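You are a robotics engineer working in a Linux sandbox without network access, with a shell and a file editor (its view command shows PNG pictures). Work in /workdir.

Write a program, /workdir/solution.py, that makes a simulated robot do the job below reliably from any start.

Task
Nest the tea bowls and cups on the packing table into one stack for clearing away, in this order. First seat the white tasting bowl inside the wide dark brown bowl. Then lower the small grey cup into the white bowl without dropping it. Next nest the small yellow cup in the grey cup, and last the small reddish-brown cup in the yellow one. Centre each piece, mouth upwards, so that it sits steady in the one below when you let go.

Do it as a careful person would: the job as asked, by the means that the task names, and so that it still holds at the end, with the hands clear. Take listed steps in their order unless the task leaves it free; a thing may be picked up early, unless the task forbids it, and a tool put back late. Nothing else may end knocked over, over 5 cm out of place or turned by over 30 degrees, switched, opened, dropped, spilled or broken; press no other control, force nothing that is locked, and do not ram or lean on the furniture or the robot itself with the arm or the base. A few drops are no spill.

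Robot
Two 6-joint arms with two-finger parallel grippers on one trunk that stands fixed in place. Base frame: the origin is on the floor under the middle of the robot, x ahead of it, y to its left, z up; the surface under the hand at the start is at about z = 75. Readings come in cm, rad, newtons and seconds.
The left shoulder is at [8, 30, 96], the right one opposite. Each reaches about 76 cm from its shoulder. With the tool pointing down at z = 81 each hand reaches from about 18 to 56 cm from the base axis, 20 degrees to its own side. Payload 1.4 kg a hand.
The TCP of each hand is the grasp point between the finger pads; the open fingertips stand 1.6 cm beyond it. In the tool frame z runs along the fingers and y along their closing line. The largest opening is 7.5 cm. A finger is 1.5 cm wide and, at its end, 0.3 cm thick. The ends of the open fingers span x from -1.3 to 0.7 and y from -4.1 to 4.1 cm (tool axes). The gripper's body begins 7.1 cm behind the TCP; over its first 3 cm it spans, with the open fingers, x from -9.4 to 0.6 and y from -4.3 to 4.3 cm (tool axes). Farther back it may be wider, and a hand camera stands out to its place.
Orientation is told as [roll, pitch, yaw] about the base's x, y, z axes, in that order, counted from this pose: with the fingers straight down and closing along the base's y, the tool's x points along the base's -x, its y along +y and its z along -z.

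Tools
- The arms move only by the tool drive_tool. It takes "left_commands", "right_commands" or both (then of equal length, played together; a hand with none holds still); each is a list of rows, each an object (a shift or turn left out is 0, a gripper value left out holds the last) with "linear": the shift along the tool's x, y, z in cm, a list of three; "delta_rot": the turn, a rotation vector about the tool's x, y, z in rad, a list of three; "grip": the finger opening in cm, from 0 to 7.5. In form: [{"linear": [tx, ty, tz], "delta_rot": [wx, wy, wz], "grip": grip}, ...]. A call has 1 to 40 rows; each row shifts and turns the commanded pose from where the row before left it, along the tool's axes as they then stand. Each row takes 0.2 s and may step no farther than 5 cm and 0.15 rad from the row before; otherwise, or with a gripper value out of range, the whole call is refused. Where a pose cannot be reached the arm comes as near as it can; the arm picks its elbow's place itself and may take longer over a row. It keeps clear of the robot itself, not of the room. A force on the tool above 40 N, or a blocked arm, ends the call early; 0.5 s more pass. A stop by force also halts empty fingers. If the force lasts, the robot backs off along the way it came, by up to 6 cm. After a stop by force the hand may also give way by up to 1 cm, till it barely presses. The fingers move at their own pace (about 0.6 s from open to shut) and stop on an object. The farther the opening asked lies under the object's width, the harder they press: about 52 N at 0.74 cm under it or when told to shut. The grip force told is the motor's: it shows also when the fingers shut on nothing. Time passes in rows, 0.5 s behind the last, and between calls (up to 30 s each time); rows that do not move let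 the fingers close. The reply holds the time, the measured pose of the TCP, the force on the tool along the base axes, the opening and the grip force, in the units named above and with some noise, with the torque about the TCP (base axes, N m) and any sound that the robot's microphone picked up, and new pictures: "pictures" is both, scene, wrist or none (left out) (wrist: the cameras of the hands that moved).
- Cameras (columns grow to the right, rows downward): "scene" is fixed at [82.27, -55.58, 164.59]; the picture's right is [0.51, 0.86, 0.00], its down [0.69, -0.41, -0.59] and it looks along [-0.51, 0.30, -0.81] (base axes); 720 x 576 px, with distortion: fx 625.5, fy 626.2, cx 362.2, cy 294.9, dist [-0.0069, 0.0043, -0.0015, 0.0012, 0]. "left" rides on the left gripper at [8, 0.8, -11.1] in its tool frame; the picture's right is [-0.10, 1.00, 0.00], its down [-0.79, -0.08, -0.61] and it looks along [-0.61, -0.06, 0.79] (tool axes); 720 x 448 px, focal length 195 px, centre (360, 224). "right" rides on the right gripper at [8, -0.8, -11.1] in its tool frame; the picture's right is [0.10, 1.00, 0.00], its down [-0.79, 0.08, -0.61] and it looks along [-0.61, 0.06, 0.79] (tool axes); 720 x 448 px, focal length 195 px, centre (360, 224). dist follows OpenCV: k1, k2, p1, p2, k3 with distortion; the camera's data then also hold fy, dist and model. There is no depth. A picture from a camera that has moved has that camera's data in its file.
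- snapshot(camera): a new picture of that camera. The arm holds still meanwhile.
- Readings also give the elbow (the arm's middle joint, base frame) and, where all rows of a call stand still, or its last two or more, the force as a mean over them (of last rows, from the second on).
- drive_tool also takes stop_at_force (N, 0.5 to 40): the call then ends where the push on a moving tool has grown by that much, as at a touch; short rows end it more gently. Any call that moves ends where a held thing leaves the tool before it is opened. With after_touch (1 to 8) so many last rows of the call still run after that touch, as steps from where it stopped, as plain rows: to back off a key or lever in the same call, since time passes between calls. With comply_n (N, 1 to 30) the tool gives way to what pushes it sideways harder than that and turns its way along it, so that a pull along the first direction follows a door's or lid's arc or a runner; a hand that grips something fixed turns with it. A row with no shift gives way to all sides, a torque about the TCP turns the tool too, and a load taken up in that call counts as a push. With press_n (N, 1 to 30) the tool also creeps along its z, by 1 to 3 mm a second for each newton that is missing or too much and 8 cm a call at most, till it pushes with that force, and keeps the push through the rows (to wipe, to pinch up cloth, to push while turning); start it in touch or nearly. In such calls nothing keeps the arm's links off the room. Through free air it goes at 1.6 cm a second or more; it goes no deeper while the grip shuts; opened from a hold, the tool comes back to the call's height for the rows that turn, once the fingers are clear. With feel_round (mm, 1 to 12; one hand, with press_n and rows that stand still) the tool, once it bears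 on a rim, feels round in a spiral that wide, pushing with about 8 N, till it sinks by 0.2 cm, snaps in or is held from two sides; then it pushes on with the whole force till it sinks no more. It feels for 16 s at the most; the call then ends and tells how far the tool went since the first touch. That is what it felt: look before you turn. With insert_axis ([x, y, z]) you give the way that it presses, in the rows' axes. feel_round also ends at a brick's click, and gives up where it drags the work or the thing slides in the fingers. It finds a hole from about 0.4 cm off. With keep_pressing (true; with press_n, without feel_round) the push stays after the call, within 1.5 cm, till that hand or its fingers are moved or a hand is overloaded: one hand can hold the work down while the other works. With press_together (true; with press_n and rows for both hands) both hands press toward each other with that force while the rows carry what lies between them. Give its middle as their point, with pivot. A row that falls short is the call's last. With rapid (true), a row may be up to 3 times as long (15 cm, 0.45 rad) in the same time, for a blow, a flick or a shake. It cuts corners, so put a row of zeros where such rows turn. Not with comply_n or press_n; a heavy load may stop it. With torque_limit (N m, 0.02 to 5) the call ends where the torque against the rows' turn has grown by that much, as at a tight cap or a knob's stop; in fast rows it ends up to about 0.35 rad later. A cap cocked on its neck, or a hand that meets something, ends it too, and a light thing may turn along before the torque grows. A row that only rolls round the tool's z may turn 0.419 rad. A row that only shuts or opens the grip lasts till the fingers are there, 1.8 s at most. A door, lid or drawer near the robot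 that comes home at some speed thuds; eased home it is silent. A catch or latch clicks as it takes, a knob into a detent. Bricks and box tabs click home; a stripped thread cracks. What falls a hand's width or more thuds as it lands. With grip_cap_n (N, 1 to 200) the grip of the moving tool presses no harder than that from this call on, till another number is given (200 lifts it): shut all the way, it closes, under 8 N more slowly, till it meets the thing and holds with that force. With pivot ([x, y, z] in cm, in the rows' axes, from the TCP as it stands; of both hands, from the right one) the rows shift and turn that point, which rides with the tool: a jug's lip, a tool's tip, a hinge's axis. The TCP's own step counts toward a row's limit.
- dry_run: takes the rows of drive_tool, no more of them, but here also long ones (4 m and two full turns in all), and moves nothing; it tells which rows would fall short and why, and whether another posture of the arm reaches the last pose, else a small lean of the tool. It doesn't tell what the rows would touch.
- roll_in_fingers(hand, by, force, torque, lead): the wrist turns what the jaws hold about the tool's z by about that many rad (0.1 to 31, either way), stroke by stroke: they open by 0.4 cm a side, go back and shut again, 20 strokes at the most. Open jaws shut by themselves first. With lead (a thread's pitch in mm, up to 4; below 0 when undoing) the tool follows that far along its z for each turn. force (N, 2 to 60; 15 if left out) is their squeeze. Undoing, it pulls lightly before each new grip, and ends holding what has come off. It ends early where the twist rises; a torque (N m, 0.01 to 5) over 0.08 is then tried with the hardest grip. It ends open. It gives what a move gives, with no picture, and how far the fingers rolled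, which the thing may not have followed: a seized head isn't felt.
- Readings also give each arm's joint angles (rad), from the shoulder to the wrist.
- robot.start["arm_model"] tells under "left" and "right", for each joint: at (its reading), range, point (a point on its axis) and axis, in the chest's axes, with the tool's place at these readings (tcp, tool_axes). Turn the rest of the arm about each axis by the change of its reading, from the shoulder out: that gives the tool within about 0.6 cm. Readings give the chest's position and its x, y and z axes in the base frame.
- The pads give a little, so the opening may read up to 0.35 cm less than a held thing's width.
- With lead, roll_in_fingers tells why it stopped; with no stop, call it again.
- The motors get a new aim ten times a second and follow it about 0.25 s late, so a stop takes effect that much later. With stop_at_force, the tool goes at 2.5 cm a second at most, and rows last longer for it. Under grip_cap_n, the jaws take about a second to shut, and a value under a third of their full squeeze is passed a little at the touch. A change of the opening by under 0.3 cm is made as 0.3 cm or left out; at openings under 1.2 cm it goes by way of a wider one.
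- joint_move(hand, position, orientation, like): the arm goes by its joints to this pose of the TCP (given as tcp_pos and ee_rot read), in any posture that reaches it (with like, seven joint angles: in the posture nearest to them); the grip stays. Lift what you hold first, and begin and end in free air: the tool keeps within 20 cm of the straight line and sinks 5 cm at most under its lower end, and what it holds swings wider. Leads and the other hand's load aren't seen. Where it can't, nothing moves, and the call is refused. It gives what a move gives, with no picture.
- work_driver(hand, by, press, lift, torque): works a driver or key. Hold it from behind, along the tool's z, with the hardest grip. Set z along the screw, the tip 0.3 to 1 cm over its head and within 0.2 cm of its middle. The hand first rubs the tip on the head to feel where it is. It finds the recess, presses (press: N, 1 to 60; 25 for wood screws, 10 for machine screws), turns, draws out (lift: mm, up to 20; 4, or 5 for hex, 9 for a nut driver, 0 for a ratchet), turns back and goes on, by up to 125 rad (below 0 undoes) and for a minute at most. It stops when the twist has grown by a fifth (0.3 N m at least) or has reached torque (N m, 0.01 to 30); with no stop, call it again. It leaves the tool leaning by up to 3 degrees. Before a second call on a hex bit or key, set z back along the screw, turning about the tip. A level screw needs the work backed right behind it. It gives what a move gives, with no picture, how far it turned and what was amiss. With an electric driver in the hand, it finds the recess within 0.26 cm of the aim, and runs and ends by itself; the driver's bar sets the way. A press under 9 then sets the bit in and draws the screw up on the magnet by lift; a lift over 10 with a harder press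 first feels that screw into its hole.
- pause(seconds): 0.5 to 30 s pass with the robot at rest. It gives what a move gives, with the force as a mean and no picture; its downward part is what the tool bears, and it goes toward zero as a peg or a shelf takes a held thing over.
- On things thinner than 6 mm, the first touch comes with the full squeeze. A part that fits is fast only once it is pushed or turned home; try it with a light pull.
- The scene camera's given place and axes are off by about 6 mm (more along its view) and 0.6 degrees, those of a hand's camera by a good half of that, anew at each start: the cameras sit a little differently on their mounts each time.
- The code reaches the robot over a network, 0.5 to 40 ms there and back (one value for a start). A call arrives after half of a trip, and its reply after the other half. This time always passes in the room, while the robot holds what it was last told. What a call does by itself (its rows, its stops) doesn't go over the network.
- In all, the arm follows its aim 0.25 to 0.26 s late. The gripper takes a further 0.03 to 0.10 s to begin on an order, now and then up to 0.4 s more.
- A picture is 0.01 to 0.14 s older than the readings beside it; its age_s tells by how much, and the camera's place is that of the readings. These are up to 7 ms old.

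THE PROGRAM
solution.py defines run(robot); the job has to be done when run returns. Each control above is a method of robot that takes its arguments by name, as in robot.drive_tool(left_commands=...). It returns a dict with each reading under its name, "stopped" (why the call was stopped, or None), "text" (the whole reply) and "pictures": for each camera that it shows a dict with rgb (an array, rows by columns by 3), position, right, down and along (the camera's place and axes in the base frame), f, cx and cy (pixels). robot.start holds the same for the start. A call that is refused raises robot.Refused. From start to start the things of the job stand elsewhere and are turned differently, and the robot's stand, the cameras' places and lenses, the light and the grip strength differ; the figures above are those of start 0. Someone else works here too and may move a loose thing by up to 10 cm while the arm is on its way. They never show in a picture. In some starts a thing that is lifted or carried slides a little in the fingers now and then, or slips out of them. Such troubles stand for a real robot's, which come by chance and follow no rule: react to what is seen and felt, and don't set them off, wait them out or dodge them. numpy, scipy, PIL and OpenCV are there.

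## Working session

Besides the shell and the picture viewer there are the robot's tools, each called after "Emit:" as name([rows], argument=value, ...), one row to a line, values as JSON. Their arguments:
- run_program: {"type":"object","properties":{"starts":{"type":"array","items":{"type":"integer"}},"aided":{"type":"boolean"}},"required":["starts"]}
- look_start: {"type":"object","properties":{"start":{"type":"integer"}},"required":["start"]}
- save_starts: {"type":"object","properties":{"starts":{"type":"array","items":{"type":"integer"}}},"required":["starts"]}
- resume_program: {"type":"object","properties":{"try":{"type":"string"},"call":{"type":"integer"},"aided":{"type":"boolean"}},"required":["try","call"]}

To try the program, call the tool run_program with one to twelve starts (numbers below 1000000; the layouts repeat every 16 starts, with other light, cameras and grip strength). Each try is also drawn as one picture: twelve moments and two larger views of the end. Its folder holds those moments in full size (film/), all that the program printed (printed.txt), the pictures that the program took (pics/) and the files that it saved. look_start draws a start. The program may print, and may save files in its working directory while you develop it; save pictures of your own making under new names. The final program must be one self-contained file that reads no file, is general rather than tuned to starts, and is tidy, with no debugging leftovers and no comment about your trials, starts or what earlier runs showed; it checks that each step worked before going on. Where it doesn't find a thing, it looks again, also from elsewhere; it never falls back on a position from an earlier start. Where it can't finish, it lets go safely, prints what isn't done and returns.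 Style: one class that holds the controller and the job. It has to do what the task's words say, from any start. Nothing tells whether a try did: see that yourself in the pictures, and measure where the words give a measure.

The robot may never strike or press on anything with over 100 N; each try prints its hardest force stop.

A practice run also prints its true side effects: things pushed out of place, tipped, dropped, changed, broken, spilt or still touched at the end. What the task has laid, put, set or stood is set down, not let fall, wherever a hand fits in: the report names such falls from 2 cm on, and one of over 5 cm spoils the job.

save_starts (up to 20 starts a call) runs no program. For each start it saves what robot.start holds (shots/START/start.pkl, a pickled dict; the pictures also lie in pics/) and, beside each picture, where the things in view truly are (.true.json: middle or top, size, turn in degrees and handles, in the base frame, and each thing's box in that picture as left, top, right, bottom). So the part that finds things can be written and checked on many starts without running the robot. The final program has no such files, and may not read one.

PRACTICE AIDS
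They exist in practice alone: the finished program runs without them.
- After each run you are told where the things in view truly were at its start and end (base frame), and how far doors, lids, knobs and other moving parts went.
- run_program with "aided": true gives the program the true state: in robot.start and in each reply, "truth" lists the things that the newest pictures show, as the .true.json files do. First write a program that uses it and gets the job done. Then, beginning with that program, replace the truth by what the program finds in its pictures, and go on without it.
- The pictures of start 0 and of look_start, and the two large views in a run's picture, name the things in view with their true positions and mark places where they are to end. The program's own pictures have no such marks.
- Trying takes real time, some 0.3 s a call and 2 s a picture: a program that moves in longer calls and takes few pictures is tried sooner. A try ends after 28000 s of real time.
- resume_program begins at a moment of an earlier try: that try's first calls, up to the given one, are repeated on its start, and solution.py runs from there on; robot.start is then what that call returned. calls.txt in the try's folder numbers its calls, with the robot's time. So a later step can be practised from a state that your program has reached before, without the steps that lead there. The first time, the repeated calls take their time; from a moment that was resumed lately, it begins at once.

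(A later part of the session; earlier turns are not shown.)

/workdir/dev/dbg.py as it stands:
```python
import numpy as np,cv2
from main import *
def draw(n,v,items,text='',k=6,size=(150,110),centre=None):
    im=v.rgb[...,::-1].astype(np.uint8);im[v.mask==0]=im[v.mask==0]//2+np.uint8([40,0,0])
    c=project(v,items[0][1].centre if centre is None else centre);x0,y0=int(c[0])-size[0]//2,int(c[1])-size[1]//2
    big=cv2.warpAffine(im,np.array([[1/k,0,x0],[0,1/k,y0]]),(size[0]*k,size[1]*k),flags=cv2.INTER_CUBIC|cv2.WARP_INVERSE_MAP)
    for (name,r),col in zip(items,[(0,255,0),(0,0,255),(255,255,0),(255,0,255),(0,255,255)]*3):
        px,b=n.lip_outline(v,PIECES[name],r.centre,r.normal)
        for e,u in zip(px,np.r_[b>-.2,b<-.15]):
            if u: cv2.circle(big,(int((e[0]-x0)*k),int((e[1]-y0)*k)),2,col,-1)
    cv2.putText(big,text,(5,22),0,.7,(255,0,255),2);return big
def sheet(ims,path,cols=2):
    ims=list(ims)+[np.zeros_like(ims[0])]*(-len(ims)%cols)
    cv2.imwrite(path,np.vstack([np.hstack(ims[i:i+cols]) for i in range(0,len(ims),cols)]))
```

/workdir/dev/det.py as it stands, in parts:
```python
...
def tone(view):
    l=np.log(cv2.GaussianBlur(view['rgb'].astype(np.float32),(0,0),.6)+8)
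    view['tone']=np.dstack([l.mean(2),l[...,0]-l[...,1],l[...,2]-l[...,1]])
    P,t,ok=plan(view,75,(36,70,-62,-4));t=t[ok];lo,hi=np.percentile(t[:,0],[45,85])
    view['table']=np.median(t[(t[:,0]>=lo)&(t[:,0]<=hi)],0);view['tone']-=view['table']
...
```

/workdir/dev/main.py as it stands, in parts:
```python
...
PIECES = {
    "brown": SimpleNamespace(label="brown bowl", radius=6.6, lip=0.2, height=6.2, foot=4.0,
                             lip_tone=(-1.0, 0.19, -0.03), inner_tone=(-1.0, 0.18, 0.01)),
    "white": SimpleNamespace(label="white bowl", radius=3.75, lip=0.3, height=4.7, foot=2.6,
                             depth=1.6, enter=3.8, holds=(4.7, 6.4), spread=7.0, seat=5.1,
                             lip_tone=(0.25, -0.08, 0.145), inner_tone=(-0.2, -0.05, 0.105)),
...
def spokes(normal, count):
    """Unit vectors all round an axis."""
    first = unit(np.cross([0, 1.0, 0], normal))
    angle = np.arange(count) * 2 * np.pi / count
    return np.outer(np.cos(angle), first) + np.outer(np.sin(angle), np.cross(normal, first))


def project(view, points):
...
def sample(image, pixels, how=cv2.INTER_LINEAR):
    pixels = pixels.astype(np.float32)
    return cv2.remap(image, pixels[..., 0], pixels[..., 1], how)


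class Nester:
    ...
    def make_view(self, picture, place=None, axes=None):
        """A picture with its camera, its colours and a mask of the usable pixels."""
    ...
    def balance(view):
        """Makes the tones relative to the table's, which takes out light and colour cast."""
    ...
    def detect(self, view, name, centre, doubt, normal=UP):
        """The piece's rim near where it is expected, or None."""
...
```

```bash
cd /workdir; cat > dev/replay.py <<'EOF'
import sys,pickle,glob
sys.path.insert(0,'dev')
from dbg import *
from types import SimpleNamespace as NS
np.set_printoptions(precision=2,suppress=True,linewidth=200)
n=Nester.__new__(Nester)
def load(run):
    for k,(t,v,name,centre,doubt,normal,rim,truth) in enumerate(pickle.load(open(f'runs/{run}/log.pkl','rb'))):
        rgb=cv2.imdecode(v['rgb'],-1);pic=dict(rgb=rgb,f=v['focal'][0],fy=v['focal'][1],cx=v['middle'][0],cy=v['middle'][1],dist=v['dist'])
        w=n.make_view(pic,v['place'],v['axes']);w.mask=cv2.imdecode(v['mask'],-1)
        if 'tcp' in v: w.tcp,w.tool=v['tcp'],v['tool']
        t0=w.tone[100,100].copy();n.balance(w);w.table=t0-w.tone[100,100]
        yield k,t,w,name,centre,doubt,normal,rim and NS(**rim),truth
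def tones(w,name,rim):
    piece=PIECES[name];radii=piece.radius*np.array([1,.55,.65,.75])
    px=project(w,rim.centre+radii[:,None,None]*spokes(rim.normal,72));seen=sample(w.mask,px)>250;t=sample(w.tone,px)
    return np.median(t[0][seen[0]],0)-piece.lip_tone,np.median(t[1:][seen[1:]],0)-piece.inner_tone
if __name__=='__main__':
    for run in sys.argv[1:]:
        for k,t,w,name,centre,doubt,normal,old,truth in load(run):
            rim=n.detect(w,name,centre,doubt,normal);b=rim or max(n.last_rims,key=lambda r:r.rank,default=None)
            if b is None or b.quality==0: print(k,name,'none');continue
            print(k,name,'OK' if rim else 'NO',f'm={b.match:.2f} q={b.quality:.2f} seen={b.seen:.2f} table={w.table}',*tones(w,name,b), (b.centre-old.centre) if old else '')
EOF
python3 dev/replay.py 008_start8 008_start0
```

```text
0 white OK m=0.90 q=0.88 seen=1.00 table=[ 5.08  0.15 -0.21] [ 0.02 -0.01  0.02] [-0.12  0.01  0.02] [0. 0. 0.]
1 white OK m=0.77 q=0.75 seen=0.87 table=[ 5.07  0.15 -0.21] [-0.09 -0.    0.02] [-0.19  0.01  0.02] [0. 0. 0.]
2 white OK m=0.72 q=0.59 seen=0.58 table=[ 5.18  0.14 -0.18] [-0.32  0.01 -0.02] [-0.56  0.   -0.  ] [0. 0. 0.]
3 brown OK m=0.71 q=0.65 seen=0.57 table=[ 5.19  0.14 -0.18] [-0.3   0.05 -0.03] [-0.1  -0.01  0.01] [0. 0. 0.]
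4 white OK m=0.85 q=0.74 seen=0.57 table=[ 5.2   0.14 -0.18] [-0.28  0.01 -0.02] [-0.55  0.    0.  ] [0. 0. 0.]
5 brown OK m=0.74 q=0.69 seen=0.61 table=[ 5.21  0.14 -0.19] [-0.26  0.05 -0.03] [-0.12 -0.02  0.02] [0. 0. 0.]
6 white OK m=0.77 q=0.66 seen=0.58 table=[ 5.11  0.14 -0.19] [-0.25  0.01 -0.01] [-0.58  0.    0.  ] [0. 0. 0.]
7 brown OK m=0.75 q=0.67 seen=0.60 table=[ 5.12  0.14 -0.19] [-0.33  0.06 -0.03] [-0.15 -0.02  0.03] [0. 0. 0.]
8 white OK m=0.80 q=0.68 seen=0.58 table=[ 5.17  0.14 -0.19] [-0.29  0.01 -0.  ] [-0.58 -0.    0.01] [0. 0. 0.]
9 brown OK m=0.75 q=0.66 seen=0.59 table=[ 5.18  0.14 -0.19] [-0.41  0.06 -0.02] [-0.18 -0.03  0.04] [-0.01  0.   -0.  ]
10 white OK m=0.93 q=0.92 seen=1.00 table=[ 5.22  0.14 -0.19] [-0.06 -0.    0.  ] [-0.21  0.01 -0.  ] [0. 0. 0.]
11 grey OK m=0.71 q=0.70 seen=1.00 table=[ 5.02  0.13 -0.15] [ 0.13 -0.01 -0.02] [-0.04  0.01 -0.03] [0. 0. 0.]
12 grey OK m=0.66 q=0.65 seen=0.83 table=[ 4.98  0.15 -0.19] [-0.07 -0.01  0.01] [-0.21 -0.   -0.  ] [0. 0. 0.]
13 grey OK m=0.74 q=0.71 seen=1.00 table=[ 5.02  0.13 -0.15] [ 0.15 -0.   -0.02] [-0.01  0.01 -0.04] [0. 0. 0.]
14 grey OK m=0.68 q=0.67 seen=0.87 table=[ 4.95  0.14 -0.17] [ 0.01 -0.01  0.  ] [-0.1   0.   -0.02] [0. 0. 0.]
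15 grey NO m=0.80 q=0.42 seen=0.43 table=[ 5.17  0.14 -0.2 ] [-0.9  -0.    0.02] [-0.69  0.01  0.01] 
16 white OK m=0.89 q=0.86 seen=0.77 table=[ 5.18  0.14 -0.2 ] [-0.15 -0.    0.01] [-0.26  0.01  0.01] [0. 0. 0.]
17 grey NO m=0.85 q=0.42 seen=0.44 table=[ 5.15  0.14 -0.2 ] [-0.96 -0.    0.02] [-0.7   0.01  0.01] 
18 white OK m=0.83 q=0.79 seen=0.73 table=[ 5.16  0.14 -0.2 ] [-0.17 -0.    0.02] [-0.32  0.01  0.01] [0. 0. 0.]
19 grey OK m=0.84 q=0.60 seen=0.43 table=[ 5.17  0.14 -0.2 ] [-0.6  -0.01  0.03] [-0.72  0.01  0.  ] [0. 0. 0.]
20 white OK m=0.85 q=0.67 seen=0.63 table=[ 5.18  0.14 -0.2 ] [-0.27 -0.01  0.02] [-0.73 -0.01  0.02] [0. 0. 0.]
21 grey OK m=0.87 q=0.85 seen=1.00 table=[ 5.21  0.14 -0.19] [-0.06 -0.02  0.03] [-0.13  0.    0.01] [0. 0. 0.]
22 yellow OK m=0.81 q=0.80 seen=1.00 table=[ 5.15  0.14 -0.19] [0.07 0.   0.01] [-0.07  0.01 -0.01] [0. 0. 0.]
23 yellow NO m=0.15 q=0.04 seen=0.87 table=[ 5.08  0.13 -0.17] [-0.01  0.04 -0.03] [0.41 0.02 0.05] 
24 yellow OK m=0.89 q=0.88 seen=1.00 table=[ 5.14  0.14 -0.18] [ 0.06 -0.   -0.  ] [-0.09  0.01 -0.01] [0. 0. 0.]
25 yellow OK m=0.75 q=0.73 seen=0.84 table=[ 5.16  0.14 -0.16] [ 0.05  0.   -0.01] [-0.1   0.01 -0.03] [0. 0. 0.]
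26 yellow OK m=0.91 q=0.77 seen=0.47 table=[ 5.17  0.14 -0.19] [-0.41  0.01  0.  ] [-0.59  0.01 -0.  ] [0. 0. 0.]
27 grey OK m=0.76 q=0.74 seen=0.76 table=[ 5.18  0.14 -0.19] [-0.1  -0.01  0.02] [-0.2   0.01  0.  ] [0. 0. 0.]
28 yellow OK m=0.91 q=0.76 seen=0.46 table=[ 5.22  0.14 -0.19] [-0.37  0.01  0.01] [-0.65  0.01 -0.01] [0. 0. 0.]
29 grey OK m=0.62 q=0.53 seen=0.67 table=[ 5.23  0.14 -0.19] [-0.42 -0.01  0.03] [-0.29  0.01  0.  ] [0. 0. 0.]
30 yellow OK m=0.78 q=0.75 seen=0.89 table=[ 5.09  0.14 -0.19] [ 0.01 -0.01  0.03] [-0.18  0.01 -0.02] [0. 0. 0.]
31 red OK m=0.91 q=0.90 seen=1.00 table=[ 5.13  0.15 -0.19] [-0.01  0.02  0.01] [-0.08  0.03 -0.01] [0. 0. 0.]
32 red OK m=0.87 q=0.84 seen=0.83 table=[ 5.03  0.15 -0.19] [-0.01  0.02  0.02] [-0.2   0.04 -0.02] [0. 0. 0.]
33 red OK m=0.92 q=0.71 seen=0.45 table=[ 5.18  0.14 -0.19] [-0.77  0.04  0.03] [-0.61  0.03  0.02] [0. 0. 0.]
34 yellow OK m=0.72 q=0.67 seen=0.67 table=[ 5.19  0.14 -0.19] [-0.1  -0.    0.03] [-0.28  0.01  0.02] [0. 0. 0.]
35 red OK m=0.92 q=0.68 seen=0.46 table=[ 5.24  0.14 -0.19] [-0.81  0.04  0.04] [-0.67  0.03  0.02] [0. 0. 0.]
36 yellow OK m=0.74 q=0.67 seen=0.66 table=[ 5.25  0.14 -0.19] [-0.17  0.    0.03] [-0.34  0.01  0.03] [0. 0. 0.]
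37 red OK m=0.81 q=0.76 seen=0.83 table=[ 5.17  0.14 -0.19] [-0.1   0.01  0.04] [-0.26  0.02 -0.  ] [0. 0. 0.]
0 white OK m=0.94 q=0.92 seen=1.00 table=[ 5.28  0.06 -0.2 ] [0.01 0.01 0.04] [-0.06  0.01  0.02] [0. 0. 0.]
1 white OK m=0.84 q=0.82 seen=0.87 table=[ 5.31  0.06 -0.21] [-0.07  0.    0.03] [-0.19  0.    0.02] [0. 0. 0.]
2 white OK m=0.92 q=0.81 seen=0.56 table=[ 5.26  0.04 -0.18] [-0.19  0.02 -0.  ] [-0.57  0.02 -0.  ] [0. 0. 0.]
3 brown OK m=0.79 q=0.74 seen=0.63 table=[ 5.28  0.05 -0.19] [-0.24  0.06 -0.01] [-0.06  0.    0.02] [0. 0. 0.]
4 white OK m=0.90 q=0.79 seen=0.56 table=[ 5.33  0.04 -0.19] [-0.16  0.03  0.01] [-0.56  0.02  0.  ] [0. 0. 0.]
5 brown OK m=0.78 q=0.73 seen=0.62 table=[ 5.35  0.05 -0.19] [-0.26  0.06 -0.  ] [-0.08  0.01  0.02] [0. 0. 0.]
6 white OK m=0.94 q=0.84 seen=0.56 table=[ 5.35  0.04 -0.19] [-0.16  0.03  0.  ] [-0.53  0.02  0.01] [0. 0. 0.]
7 brown OK m=0.71 q=0.62 seen=0.58 table=[ 5.38  0.05 -0.2 ] [-0.4   0.06 -0.  ] [-0.15 -0.01  0.04] [0. 0. 0.]
8 white OK m=0.97 q=0.95 seen=0.99 table=[ 5.32  0.05 -0.19] [-0.07  0.02  0.02] [-0.12  0.02  0.  ] [0. 0. 0.]
9 grey OK m=0.81 q=0.80 seen=1.00 table=[ 5.26  0.06 -0.17] [ 0.1  -0.01  0.01] [ 0.03 -0.01 -0.01] [0. 0. 0.]
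10 grey OK m=0.69 q=0.69 seen=0.85 table=[ 5.15  0.06 -0.17] [ 0.06 -0.01  0.01] [-0.04  0.   -0.02] [0. 0. 0.]
11 grey OK m=0.92 q=0.76 seen=0.42 table=[ 5.45  0.03 -0.18] [-0.34  0.03  0.01] [-0.66  0.04 -0.01] [0. 0. 0.]
12 white OK m=0.97 q=0.91 seen=0.75 table=[ 5.46  0.03 -0.18] [-0.14  0.05  0.03] [-0.15  0.04 -0.  ] [0. 0. 0.]
13 grey OK m=0.92 q=0.77 seen=0.44 table=[ 5.32  0.05 -0.19] [-0.31  0.    0.02] [-0.7   0.02  0.  ] [0. 0. 0.]
14 white OK m=0.91 q=0.88 seen=0.71 table=[ 5.33  0.05 -0.19] [-0.11  0.01  0.02] [-0.26  0.01  0.01] [0. 0. 0.]
15 grey OK m=0.87 q=0.71 seen=0.44 table=[ 5.36  0.05 -0.19] [-0.38 -0.    0.02] [-0.68  0.01 -0.  ] [0. 0. 0.]
16 white OK m=0.89 q=0.75 seen=0.64 table=[ 5.37  0.05 -0.19] [-0.2   0.01  0.02] [-0.64  0.    0.02] [0. 0. 0.]
17 grey OK m=0.88 q=0.87 seen=1.00 table=[ 5.43  0.04 -0.18] [-0.01  0.01  0.02] [-0.02  0.02  0.  ] [0. 0. 0.]
18 yellow OK m=0.92 q=0.85 seen=1.00 table=[ 5.33  0.06 -0.18] [ 0.14 -0.01  0.06] [ 0.05 -0.   -0.01] [0. 0. 0.]
19 yellow OK m=0.79 q=0.76 seen=0.82 table=[ 5.25  0.05 -0.18] [0.07 0.01 0.03] [-0.07  0.01 -0.02] [0. 0. 0.]
20 yellow OK m=0.90 q=0.77 seen=0.45 table=[ 5.39  0.05 -0.19] [-0.13  0.01  0.03] [-0.66  0.01  0.02] [0. 0. 0.]
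21 grey OK m=0.91 q=0.90 seen=0.77 table=[ 5.41  0.05 -0.19] [-0.09 -0.01  0.03] [-0.11  0.01  0.01] [0. 0. 0.]
22 yellow OK m=0.83 q=0.69 seen=0.46 table=[ 5.33  0.06 -0.19] [-0.23  0.02  0.  ] [-0.69  0.01 -0.  ] [0. 0. 0.]
23 grey OK m=0.67 q=0.63 seen=0.65 table=[ 5.34  0.06 -0.19] [-0.23 -0.    0.02] [-0.24  0.01  0.  ] [0. 0. 0.]
24 yellow OK m=0.84 q=0.79 seen=0.90 table=[ 5.38  0.06 -0.19] [ 0.05 -0.    0.05] [-0.07  0.01 -0.01] [0. 0. 0.]
25 red OK m=0.95 q=0.94 seen=1.00 table=[ 5.24  0.07 -0.19] [0.09 0.02 0.02] [-0.    0.01  0.  ] [0. 0. 0.]
26 red OK m=0.88 q=0.84 seen=0.83 table=[ 5.24  0.07 -0.2 ] [-0.03  0.01  0.04] [-0.14  0.02  0.01] [0. 0. 0.]
27 red OK m=0.94 q=0.85 seen=0.47 table=[ 5.3   0.06 -0.19] [-0.24  0.04  0.03] [-0.51 -0.02  0.04] [0. 0. 0.]
28 yellow OK m=0.89 q=0.85 seen=0.68 table=[ 5.31  0.06 -0.19] [-0.05  0.01  0.04] [-0.21  0.01  0.02] [0. 0. 0.]
29 red OK m=0.92 q=0.84 seen=0.49 table=[ 5.38  0.06 -0.19] [-0.21  0.05  0.02] [-0.56 -0.02  0.04] [0. 0. 0.]
30 yellow OK m=0.85 q=0.78 seen=0.62 table=[ 5.39  0.05 -0.19] [-0.06  0.01  0.04] [-0.27  0.01  0.04] [0. 0. 0.]
31 red OK m=0.88 q=0.84 seen=0.81 table=[ 5.33  0.06 -0.19] [-0.08  0.04  0.02] [-0.12 -0.    0.04] [0. 0. 0.]
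```

```bash
cd /workdir && ls && ls dev runs && wc -l dev/main.py && sed -n 1,330p dev/main.py
```

```text
dev
pics
runs
shots
solution.py
start0
tmp
dev:
base.py
core.py
dbg.py
det.py
e1.py
e2.py
e3.py
e4.py
fing.py
kin.py
lag.py
lag2.py
main.py
rect.py
replay.py
tdet.py
trace.py
tw.py
tw2.py
v0.py
v1.py
v2.py

runs:
002_start0
003_start16
006_start0
007_start1
007_start2
008_start0
008_start8
696 dev/main.py
"""Nests the tea bowls and cups into one stack with the right arm.

Every piece is held from inside: the fingers enter its mouth and spread against the wall, so
nothing has to fit between it and its neighbours or the piece that it goes into. The pieces are
found by their glaze and their round rims, and the hand camera measures them at each approach.
Lengths are in cm, angles in rad.
"""
from types import SimpleNamespace

import cv2
import numpy as np
from scipy.optimize import minimize
from scipy.spatial.transform import Rotation

UP = np.array([0.0, 0.0, 1.0])
TOOL_DOWN = np.diag([-1.0, 1.0, -1.0])
FINGERTIPS = np.array([-0.05, 0.0, 1.6])    # middle between the fingertips, tool frame
TABLE_Z = 75.0
CLEAR_Z = 84.3                              # what travels stays above the tea things
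WORK_MIDDLE, WORK_SPAN = np.array([50.0, -32.0]), 40.0
GRIP_LEAN = np.radians(17)                  # at this lean the wedge-shaped fingers stand upright
MAX_LEAN = np.radians(36)

# radius, lip: of the rim's centre line and of the rim's own section. seat: how far the foot comes
# to lie below the rim's centre line of the piece beneath. enter, holds, spread: finger openings.
# Tones are log brightness, log red/green and log blue/green, less those of the table.
CUP = dict(radius=2.78, lip=0.22, height=3.4, foot=1.9, depth=1.35, enter=2.2, holds=(3.2, 4.6),
           spread=5.2)
PIECES = {
    "brown": SimpleNamespace(label="brown bowl", radius=6.6, lip=0.2, height=6.2, foot=4.0,
                             lip_tone=(-1.0, 0.19, -0.03), inner_tone=(-1.0, 0.18, 0.01)),
    "white": SimpleNamespace(label="white bowl", radius=3.75, lip=0.3, height=4.7, foot=2.6,
                             depth=1.6, enter=3.8, holds=(4.7, 6.4), spread=7.0, seat=5.1,
                             lip_tone=(0.25, -0.08, 0.145), inner_tone=(-0.2, -0.05, 0.105)),
    "grey": SimpleNamespace(label="grey cup", seat=3.85, **CUP,
                            lip_tone=(0.0, -0.09, 0.165), inner_tone=(-0.52, -0.115, 0.195)),
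    "yellow": SimpleNamespace(label="yellow cup", seat=1.25, **CUP,
                              lip_tone=(0.05, -0.05, -0.01), inner_tone=(-0.4, -0.035, -0.085)),
    "red": SimpleNamespace(label="reddish-brown cup", seat=1.25, **CUP,
                           lip_tone=(-0.55, 0.31, -0.015), inner_tone=(-1.3, 0.5, -0.115)),
}
ORDER = ["brown", "white", "grey", "yellow", "red"]

# Sections of a finger: distance from its tip, front edge, back edge, thickness.
FINGER = [(0.0, 0.53, -0.62, 0.27), (2.5, 0.73, -2.6, 0.55), (6.0, 1.0, -5.5, 2.0),
          (6.1, 1.0, -9.5, 2.4), (9.0, 1.0, -9.5, 2.4)]


def turn(vector):
    return cv2.Rodrigues(np.asarray(vector, float))[0]


def turn_of(matrix):
    return Rotation.from_matrix(matrix).as_rotvec()


def unit(vectors):
    return vectors / np.linalg.norm(vectors, axis=-1, keepdims=True)


def tilt(normal):
    return np.arccos(np.clip(normal[2], -1, 1))


def align(source, target):
    """The smallest turn that takes one unit vector into another."""
    axis = np.cross(source, target)
    size = np.linalg.norm(axis)
    return turn(axis * np.arctan2(size, source @ target) / max(size, 1e-9))


def apart(a, b):
    """Level distance between two points."""
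    return np.linalg.norm((a - b)[:2])


def spokes(normal, count):
    """Unit vectors all round an axis."""
    first = unit(np.cross([0, 1.0, 0], normal))
    angle = np.arange(count) * 2 * np.pi / count
    return np.outer(np.cos(angle), first) + np.outer(np.sin(angle), np.cross(normal, first))


def project(view, points):
    local = (points - view.place) @ view.axes
    depth = np.maximum(local[..., 2], 0.5)
    x, y = local[..., 0] / depth, local[..., 1] / depth
    if view.dist is not None:
        k1, k2, p1, p2, k3 = view.dist
        r2 = np.minimum(x * x + y * y, 1.0)
        gain = 1 + r2 * (k1 + r2 * (k2 + r2 * k3))
        x, y = (x * gain + 2 * p1 * x * y + p2 * (r2 + 2 * x * x),
                y * gain + p1 * (r2 + 2 * y * y) + 2 * p2 * x * y)
    return np.stack([x, y], -1) * view.focal + view.middle


def sample(image, pixels, how=cv2.INTER_LINEAR):
    pixels = pixels.astype(np.float32)
    return cv2.remap(image, pixels[..., 0], pixels[..., 1], how)


class Nester:
    def __init__(self, robot):
        self.robot = robot
        model, chest = robot.start["arm_model"]["right"], np.array(robot.start["chest position"])
        self.model_joints, self.joint_ranges = np.array(model["at"]), np.array(model["range"])
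        self.joint_points, self.joint_axes = model["point"] + chest, np.array(model["axis"])
        self.model_tcp = model["tcp"] + chest
        self.model_tool = Rotation.from_matrix(np.array(model["tool_axes"]).T).as_matrix()
        self.read(robot.start)
        self.aim = self.tcp, self.tool
        picture = robot.start["pictures"]["right"]
        self.mount_axes = self.tool.T @ self.camera_axes(picture)
        self.mount = self.mount_told = self.tool.T @ (picture["position"] - self.tcp)
        self.sag, self.sag_doubt = np.zeros(3), 0.08
        self.rims = {}      # where each piece was last seen
        self.load = None    # the held piece: its name, and its rim's centre and normal in the tool
        self.nested = ORDER[:1]

    # ------------------------------------------------------------------ pictures

    def make_view(self, picture, place=None, axes=None):
        """A picture with its camera, its colours and a mask of the usable pixels."""
        rgb = picture["rgb"].astype(np.float32)
        lab = cv2.cvtColor(rgb / 255, cv2.COLOR_RGB2Lab) * np.float32([1, 1.5, 1.5])
        log = np.log(cv2.GaussianBlur(rgb, (0, 0), 0.6) + 8)
        mask = np.zeros(rgb.shape[:2], np.uint8)
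        mask[3:-3, 3:-3] = 255
        return SimpleNamespace(
            place=np.array(picture["position"]) if place is None else place,
            axes=self.camera_axes(picture) if axes is None else axes,
            focal=np.array([picture["f"], picture.get("fy", picture["f"])]),
            middle=np.array([picture["cx"], picture["cy"]]), dist=picture.get("dist"),
            lab=cv2.GaussianBlur(lab, (0, 0), 0.6), mask=mask, rgb=rgb,
            tone=np.dstack([log.mean(2), log[..., 0] - log[..., 1], log[..., 2] - log[..., 1]]))

    @staticmethod
    def camera_axes(picture):
        return np.array([picture["right"], picture["down"], picture["along"]]).T

    @staticmethod
    def hide(view, points):
        """Takes the outline of a convex body out of the usable pixels."""
        pixels = np.clip(project(view, points), -3000, 3000).round().astype(np.int32)
        hull = cv2.convexHull(pixels)
        cv2.fillConvexPoly(view.mask, hull, 0)
        cv2.polylines(view.mask, [hull], True, 0, 5)

    @staticmethod
    def balance(view):
        """Makes the tones relative to the table's, which takes out light and colour cast."""
        x, y = np.meshgrid(np.arange(-15, 15, 0.5), np.arange(-30, 30, 0.5))
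        pixels = project(view, np.dstack([x, y, 0 * x]) + np.r_[WORK_MIDDLE, TABLE_Z])
        tones = sample(view.tone, pixels)[sample(view.mask, pixels) > 250]
        if len(tones) > 50:
            tones = tones[tones[:, 0] >= np.percentile(tones[:, 0], 40)]
            tones = tones[tones[:, 2] <= np.percentile(tones[:, 2], 75)]
            view.tone -= np.median(tones, 0)

    def scene_view(self, picture):
        view = self.make_view(picture)
        self.balance(view)
        return view

    def hand_view(self, picture):
        """A hand camera's view, with its true mounting and the arm's sag allowed for."""
        tool = Rotation.from_matrix(self.camera_axes(picture) @ self.mount_axes.T).as_matrix()
        tcp = picture["position"] - tool @ self.mount_told
        tool = self.sag_at(tcp) @ tool
        view = self.make_view(picture, tcp + tool @ self.mount, tool @ self.mount_axes)
        view.tcp, view.tool = tcp, tool
        bodies = [[[x, y, z] for x in (0.7, -9.5) for y in (-5.5, 5.5) for z in (-6.8, -14)]]
        for side in (-1, 1):
            for sections in zip(FINGER, FINGER[1:]):
                bodies.append([[x, side * (self.opening / 2 + y), FINGERTIPS[2] - u]
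                               for u, front, back, thick in sections
                               for x in (front, back) for y in (0, thick)])
        for body in bodies:
            self.hide(view, tcp + np.array(body) @ tool.T)
        self.balance(view)
        return view

    def snapshot(self, camera):
        return self.robot.snapshot(camera=camera)["pictures"][camera]

    def look(self):
        return self.hand_view(self.snapshot("right"))

    def calibrate(self, pictures):
        """Finds where the hand camera sits from the dark fingers' outline in these pictures."""
        bright = np.max([picture["rgb"].max(2) for picture in pictures], 0).astype(np.float32)
        bright = cv2.GaussianBlur(bright, (0, 0), 0.6)
        camera = self.make_view(pictures[0], self.mount_told, self.mount_axes)
        u = np.linspace(0.4, 2.4, 12)
        front, back, thick = (np.interp(u, np.array(FINGER)[:, 0], column)
                              for column in np.array(FINGER).T[1:])
        half, tip = self.opening / 2, FINGERTIPS[2]
        points, outward = [], []
        for side in (-1, 1):
            inside = project(camera, np.array([0, side * (half + 0.1), 0.2]))
            end = [[FINGER[0][1], side * (half + y), tip] for y in np.linspace(0.08, 0.19, 4)]
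            for edge in (np.c_[front, side * (half + thick), tip - u],
                         np.c_[back, np.full(len(u), side * half), tip - u], np.array(end)):
                pixels = project(camera, edge)
                across = unit(pixels[-1] - pixels[0])[::-1] * [1, -1]
                points += list(edge)
                outward += [across * np.sign(across @ (pixels.mean(0) - inside))] * len(edge)
        points, outward = np.array(points), np.array(outward)

        def cost(shift, width):
            pixels = project(camera, points - self.mount_axes @ shift)
            pairs = np.stack([pixels - width * outward, pixels + width * outward], 1)
            return -np.diff(sample(bright, pairs, cv2.INTER_CUBIC)).mean() / 150

        steps = np.arange(-1, 1.01, 0.1)
        shift = min((np.array([a, b, c]) for a in steps for b in steps for c in steps[::5]),
                    key=lambda s: cost(s, 2))
        for width in (1.5, 0.7):
            simplex = shift + np.vstack([np.zeros(3), np.diag([0.05, 0.05, 0.2])])
            shift = minimize(cost, shift, args=(width,), method="Nelder-Mead",
                             options=dict(initial_simplex=simplex, xatol=0.003, fatol=1e-4)).x
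        self.mount = self.mount_told + self.mount_axes @ shift

    # ------------------------------------------------------------------ rims

    @staticmethod
    def tone_error(tones, wanted):
        wanted = np.array(wanted)
        spread = np.array([0.3, 0.04, 0.04]) + 0.13 * abs(wanted)
        return (((tones - wanted) / spread) ** 2).sum(-1)

    @staticmethod
    def lip_rings(piece):
        """Radii just inside the lip, on it and just outside it."""
        return piece.radius + np.array([-piece.lip - 0.25, 0, piece.lip + 0.2])

    @staticmethod
    def lip_contrast(name, inside, on, outside):
        """A pale lip stands out on both sides; the dark bowl's does so only from its background."""
        inward, outward = (on - inside)[..., 0], outside - on
        if name == "brown":
            return np.tanh(np.maximum(outward[..., 0], 0) / 20) - np.tanh(abs(inward) / 20)
        return np.tanh(np.linalg.norm(outward, axis=-1) / 20) + np.tanh(inward / 12)

    def candidates(self, view, name, centre, normal, span):
        """Places in the rim's plane where a lip of the piece's size and colours shows, best first."""
        piece, cell = PIECES[name], 0.1 if span < 8 else 0.2
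        margin, half = int((piece.radius + 1) / cell), int(span / cell)
        steps = np.arange(-half - margin, half + margin + 1) * cell
        first, second = spokes(normal, 4)[:2]
        plane = centre + steps[:, None, None] * first + steps[None, :, None] * second
        pixels = project(view, plane)
        seen, lab, tones = (sample(image, pixels) for image in (view.mask, view.lab, view.tone))
        lip, inner = (np.exp(-self.tone_error(tones, wanted) / 2)
                      for wanted in (piece.lip_tone, piece.inner_tone))

        def at(image, offset):
            i, j = margin + np.round(offset / cell).astype(int)
            return image[i:i + 2 * half + 1, j:j + 2 * half + 1]

        score, count = 0.0, 0.0
        for out in spokes(normal, 36) @ np.array([first, second]).T:
            on = piece.radius * out
            contrast = self.lip_contrast(name, *(at(lab, r * out) for r in self.lip_rings(piece)))
            usable = at(seen, on) > 250
            score = score + usable * (contrast + 0.5 * at(lip, on) + 0.5 * at(inner, 0.7 * on))
            count = count + usable
        score = (score / np.maximum(count, 18)).astype(np.float32)
        peaks = (score == cv2.dilate(score, np.ones((7, 7), np.uint8))) & (score > 0.4)
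        return at(plane, np.zeros(2))[peaks][np.argsort(-score[peaks])]

    @staticmethod
    def lip_outline(view, piece, centre, normal):
        """Pixels of a rim's outer edge, then of its inner edge, and how far each lies at the back."""
        out = spokes(normal, 90)
        line = centre + piece.radius * out
        ray = unit(line - view.place)
        across = unit(np.cross(np.cross(normal, out), ray))
        across *= piece.lip * np.sign((across * out).sum(1))[:, None]
        backward = np.arctan2((ray * out).sum(1), -ray @ normal)
        return project(view, np.vstack([line + across, line - across])), backward

    def fit_rim(self, view, name, guess, centre, normal, doubt):
        """Fits a rim, from a guess on, to its outer edge at the back and its inner one in front.

        centre and normal are what is expected; doubt is how far it may differ from them
        (sideways, in height, in tilt).
        """
        piece, state = PIECES[name], np.r_[guess - centre, 0, 0]
        prior = np.diag(1 / np.array(doubt)[[0, 0, 1, 2, 2]] ** 2)

        def pose(x):
            return centre + x[:3], turn([x[3], x[4], 0]) @ normal

        for width in (5, 4, 3, 2.5, 2, 2):
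            pixels, backward = self.lip_outline(view, piece, *pose(state))
            count = len(backward)
            loops = pixels.reshape(2, count, 2)
            along = unit((np.roll(loops, -1, 1) - np.roll(loops, 1, 1)).reshape(-1, 2) + 1e-9)
            out = along[:, ::-1] * [1, -1]
            out *= np.sign(((pixels - pixels.mean(0)) * out).sum(1))[:, None]
            steps = np.arange(-width - 1, width + 1.01, 0.25)
            line = pixels[:, None] + steps[:, None] * out[:, None]
            profile = np.mean([sample(view.lab, line + k * along[:, None], cv2.INTER_CUBIC)
                               for k in (-1.2, 0, 1.2)], 0)
            change, steps = profile[:, 4:] - profile[:, :-4], steps[3:-3]
            edge = np.linalg.norm(change, axis=2)
            if name == "brown":
                use = np.r_[backward > 0, 0.5 * (backward < -0.15)]
            else:
                edge[count:] = np.maximum(change[count:, :, 0], 0)
                use = np.r_[np.where(backward > -0.2, 1, 0.15), backward < -0.15]
            whole = max(use.sum(), 1)
            use = use * (sample(view.mask, pixels[:, None])[:, 0] > 250)
            peak = (edge[:, 1:-1] >= edge[:, :-2]) & (edge[:, 1:-1] > edge[:, 2:])
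            best = np.argmax(np.sqrt(edge[:, 1:-1]) * peak * np.exp(-0.72 * (steps / width) ** 2), 1)
            rows = np.arange(2 * count)
            a, b, c = (edge[rows, best + k] for k in range(3))
            offset = steps[best] + 0.125 * np.clip((c - a) / np.maximum(2 * b - a - c, 1e-6), -1, 1)
            weight = use * peak[rows, best] * np.tanh(b / 4) ** 2
            slope = np.array([
                ((self.lip_outline(view, piece, *pose(state + 1e-3 * d))[0] - pixels) * out).sum(1)
                for d in np.eye(5)]).T / 1e-3
            step = np.zeros(5)
            for scale in width / np.array([2, 3, 5, 5]):
                robust = weight / (1 + ((offset - slope @ step) / scale) ** 2) ** 2
                step = np.linalg.solve(slope.T @ (slope * robust[:, None]) + prior,
                                       slope.T @ (robust * offset) - prior @ state)
            state += step
        agreeing = (weight * (abs(offset - slope @ step) < 0.7)).sum()
```

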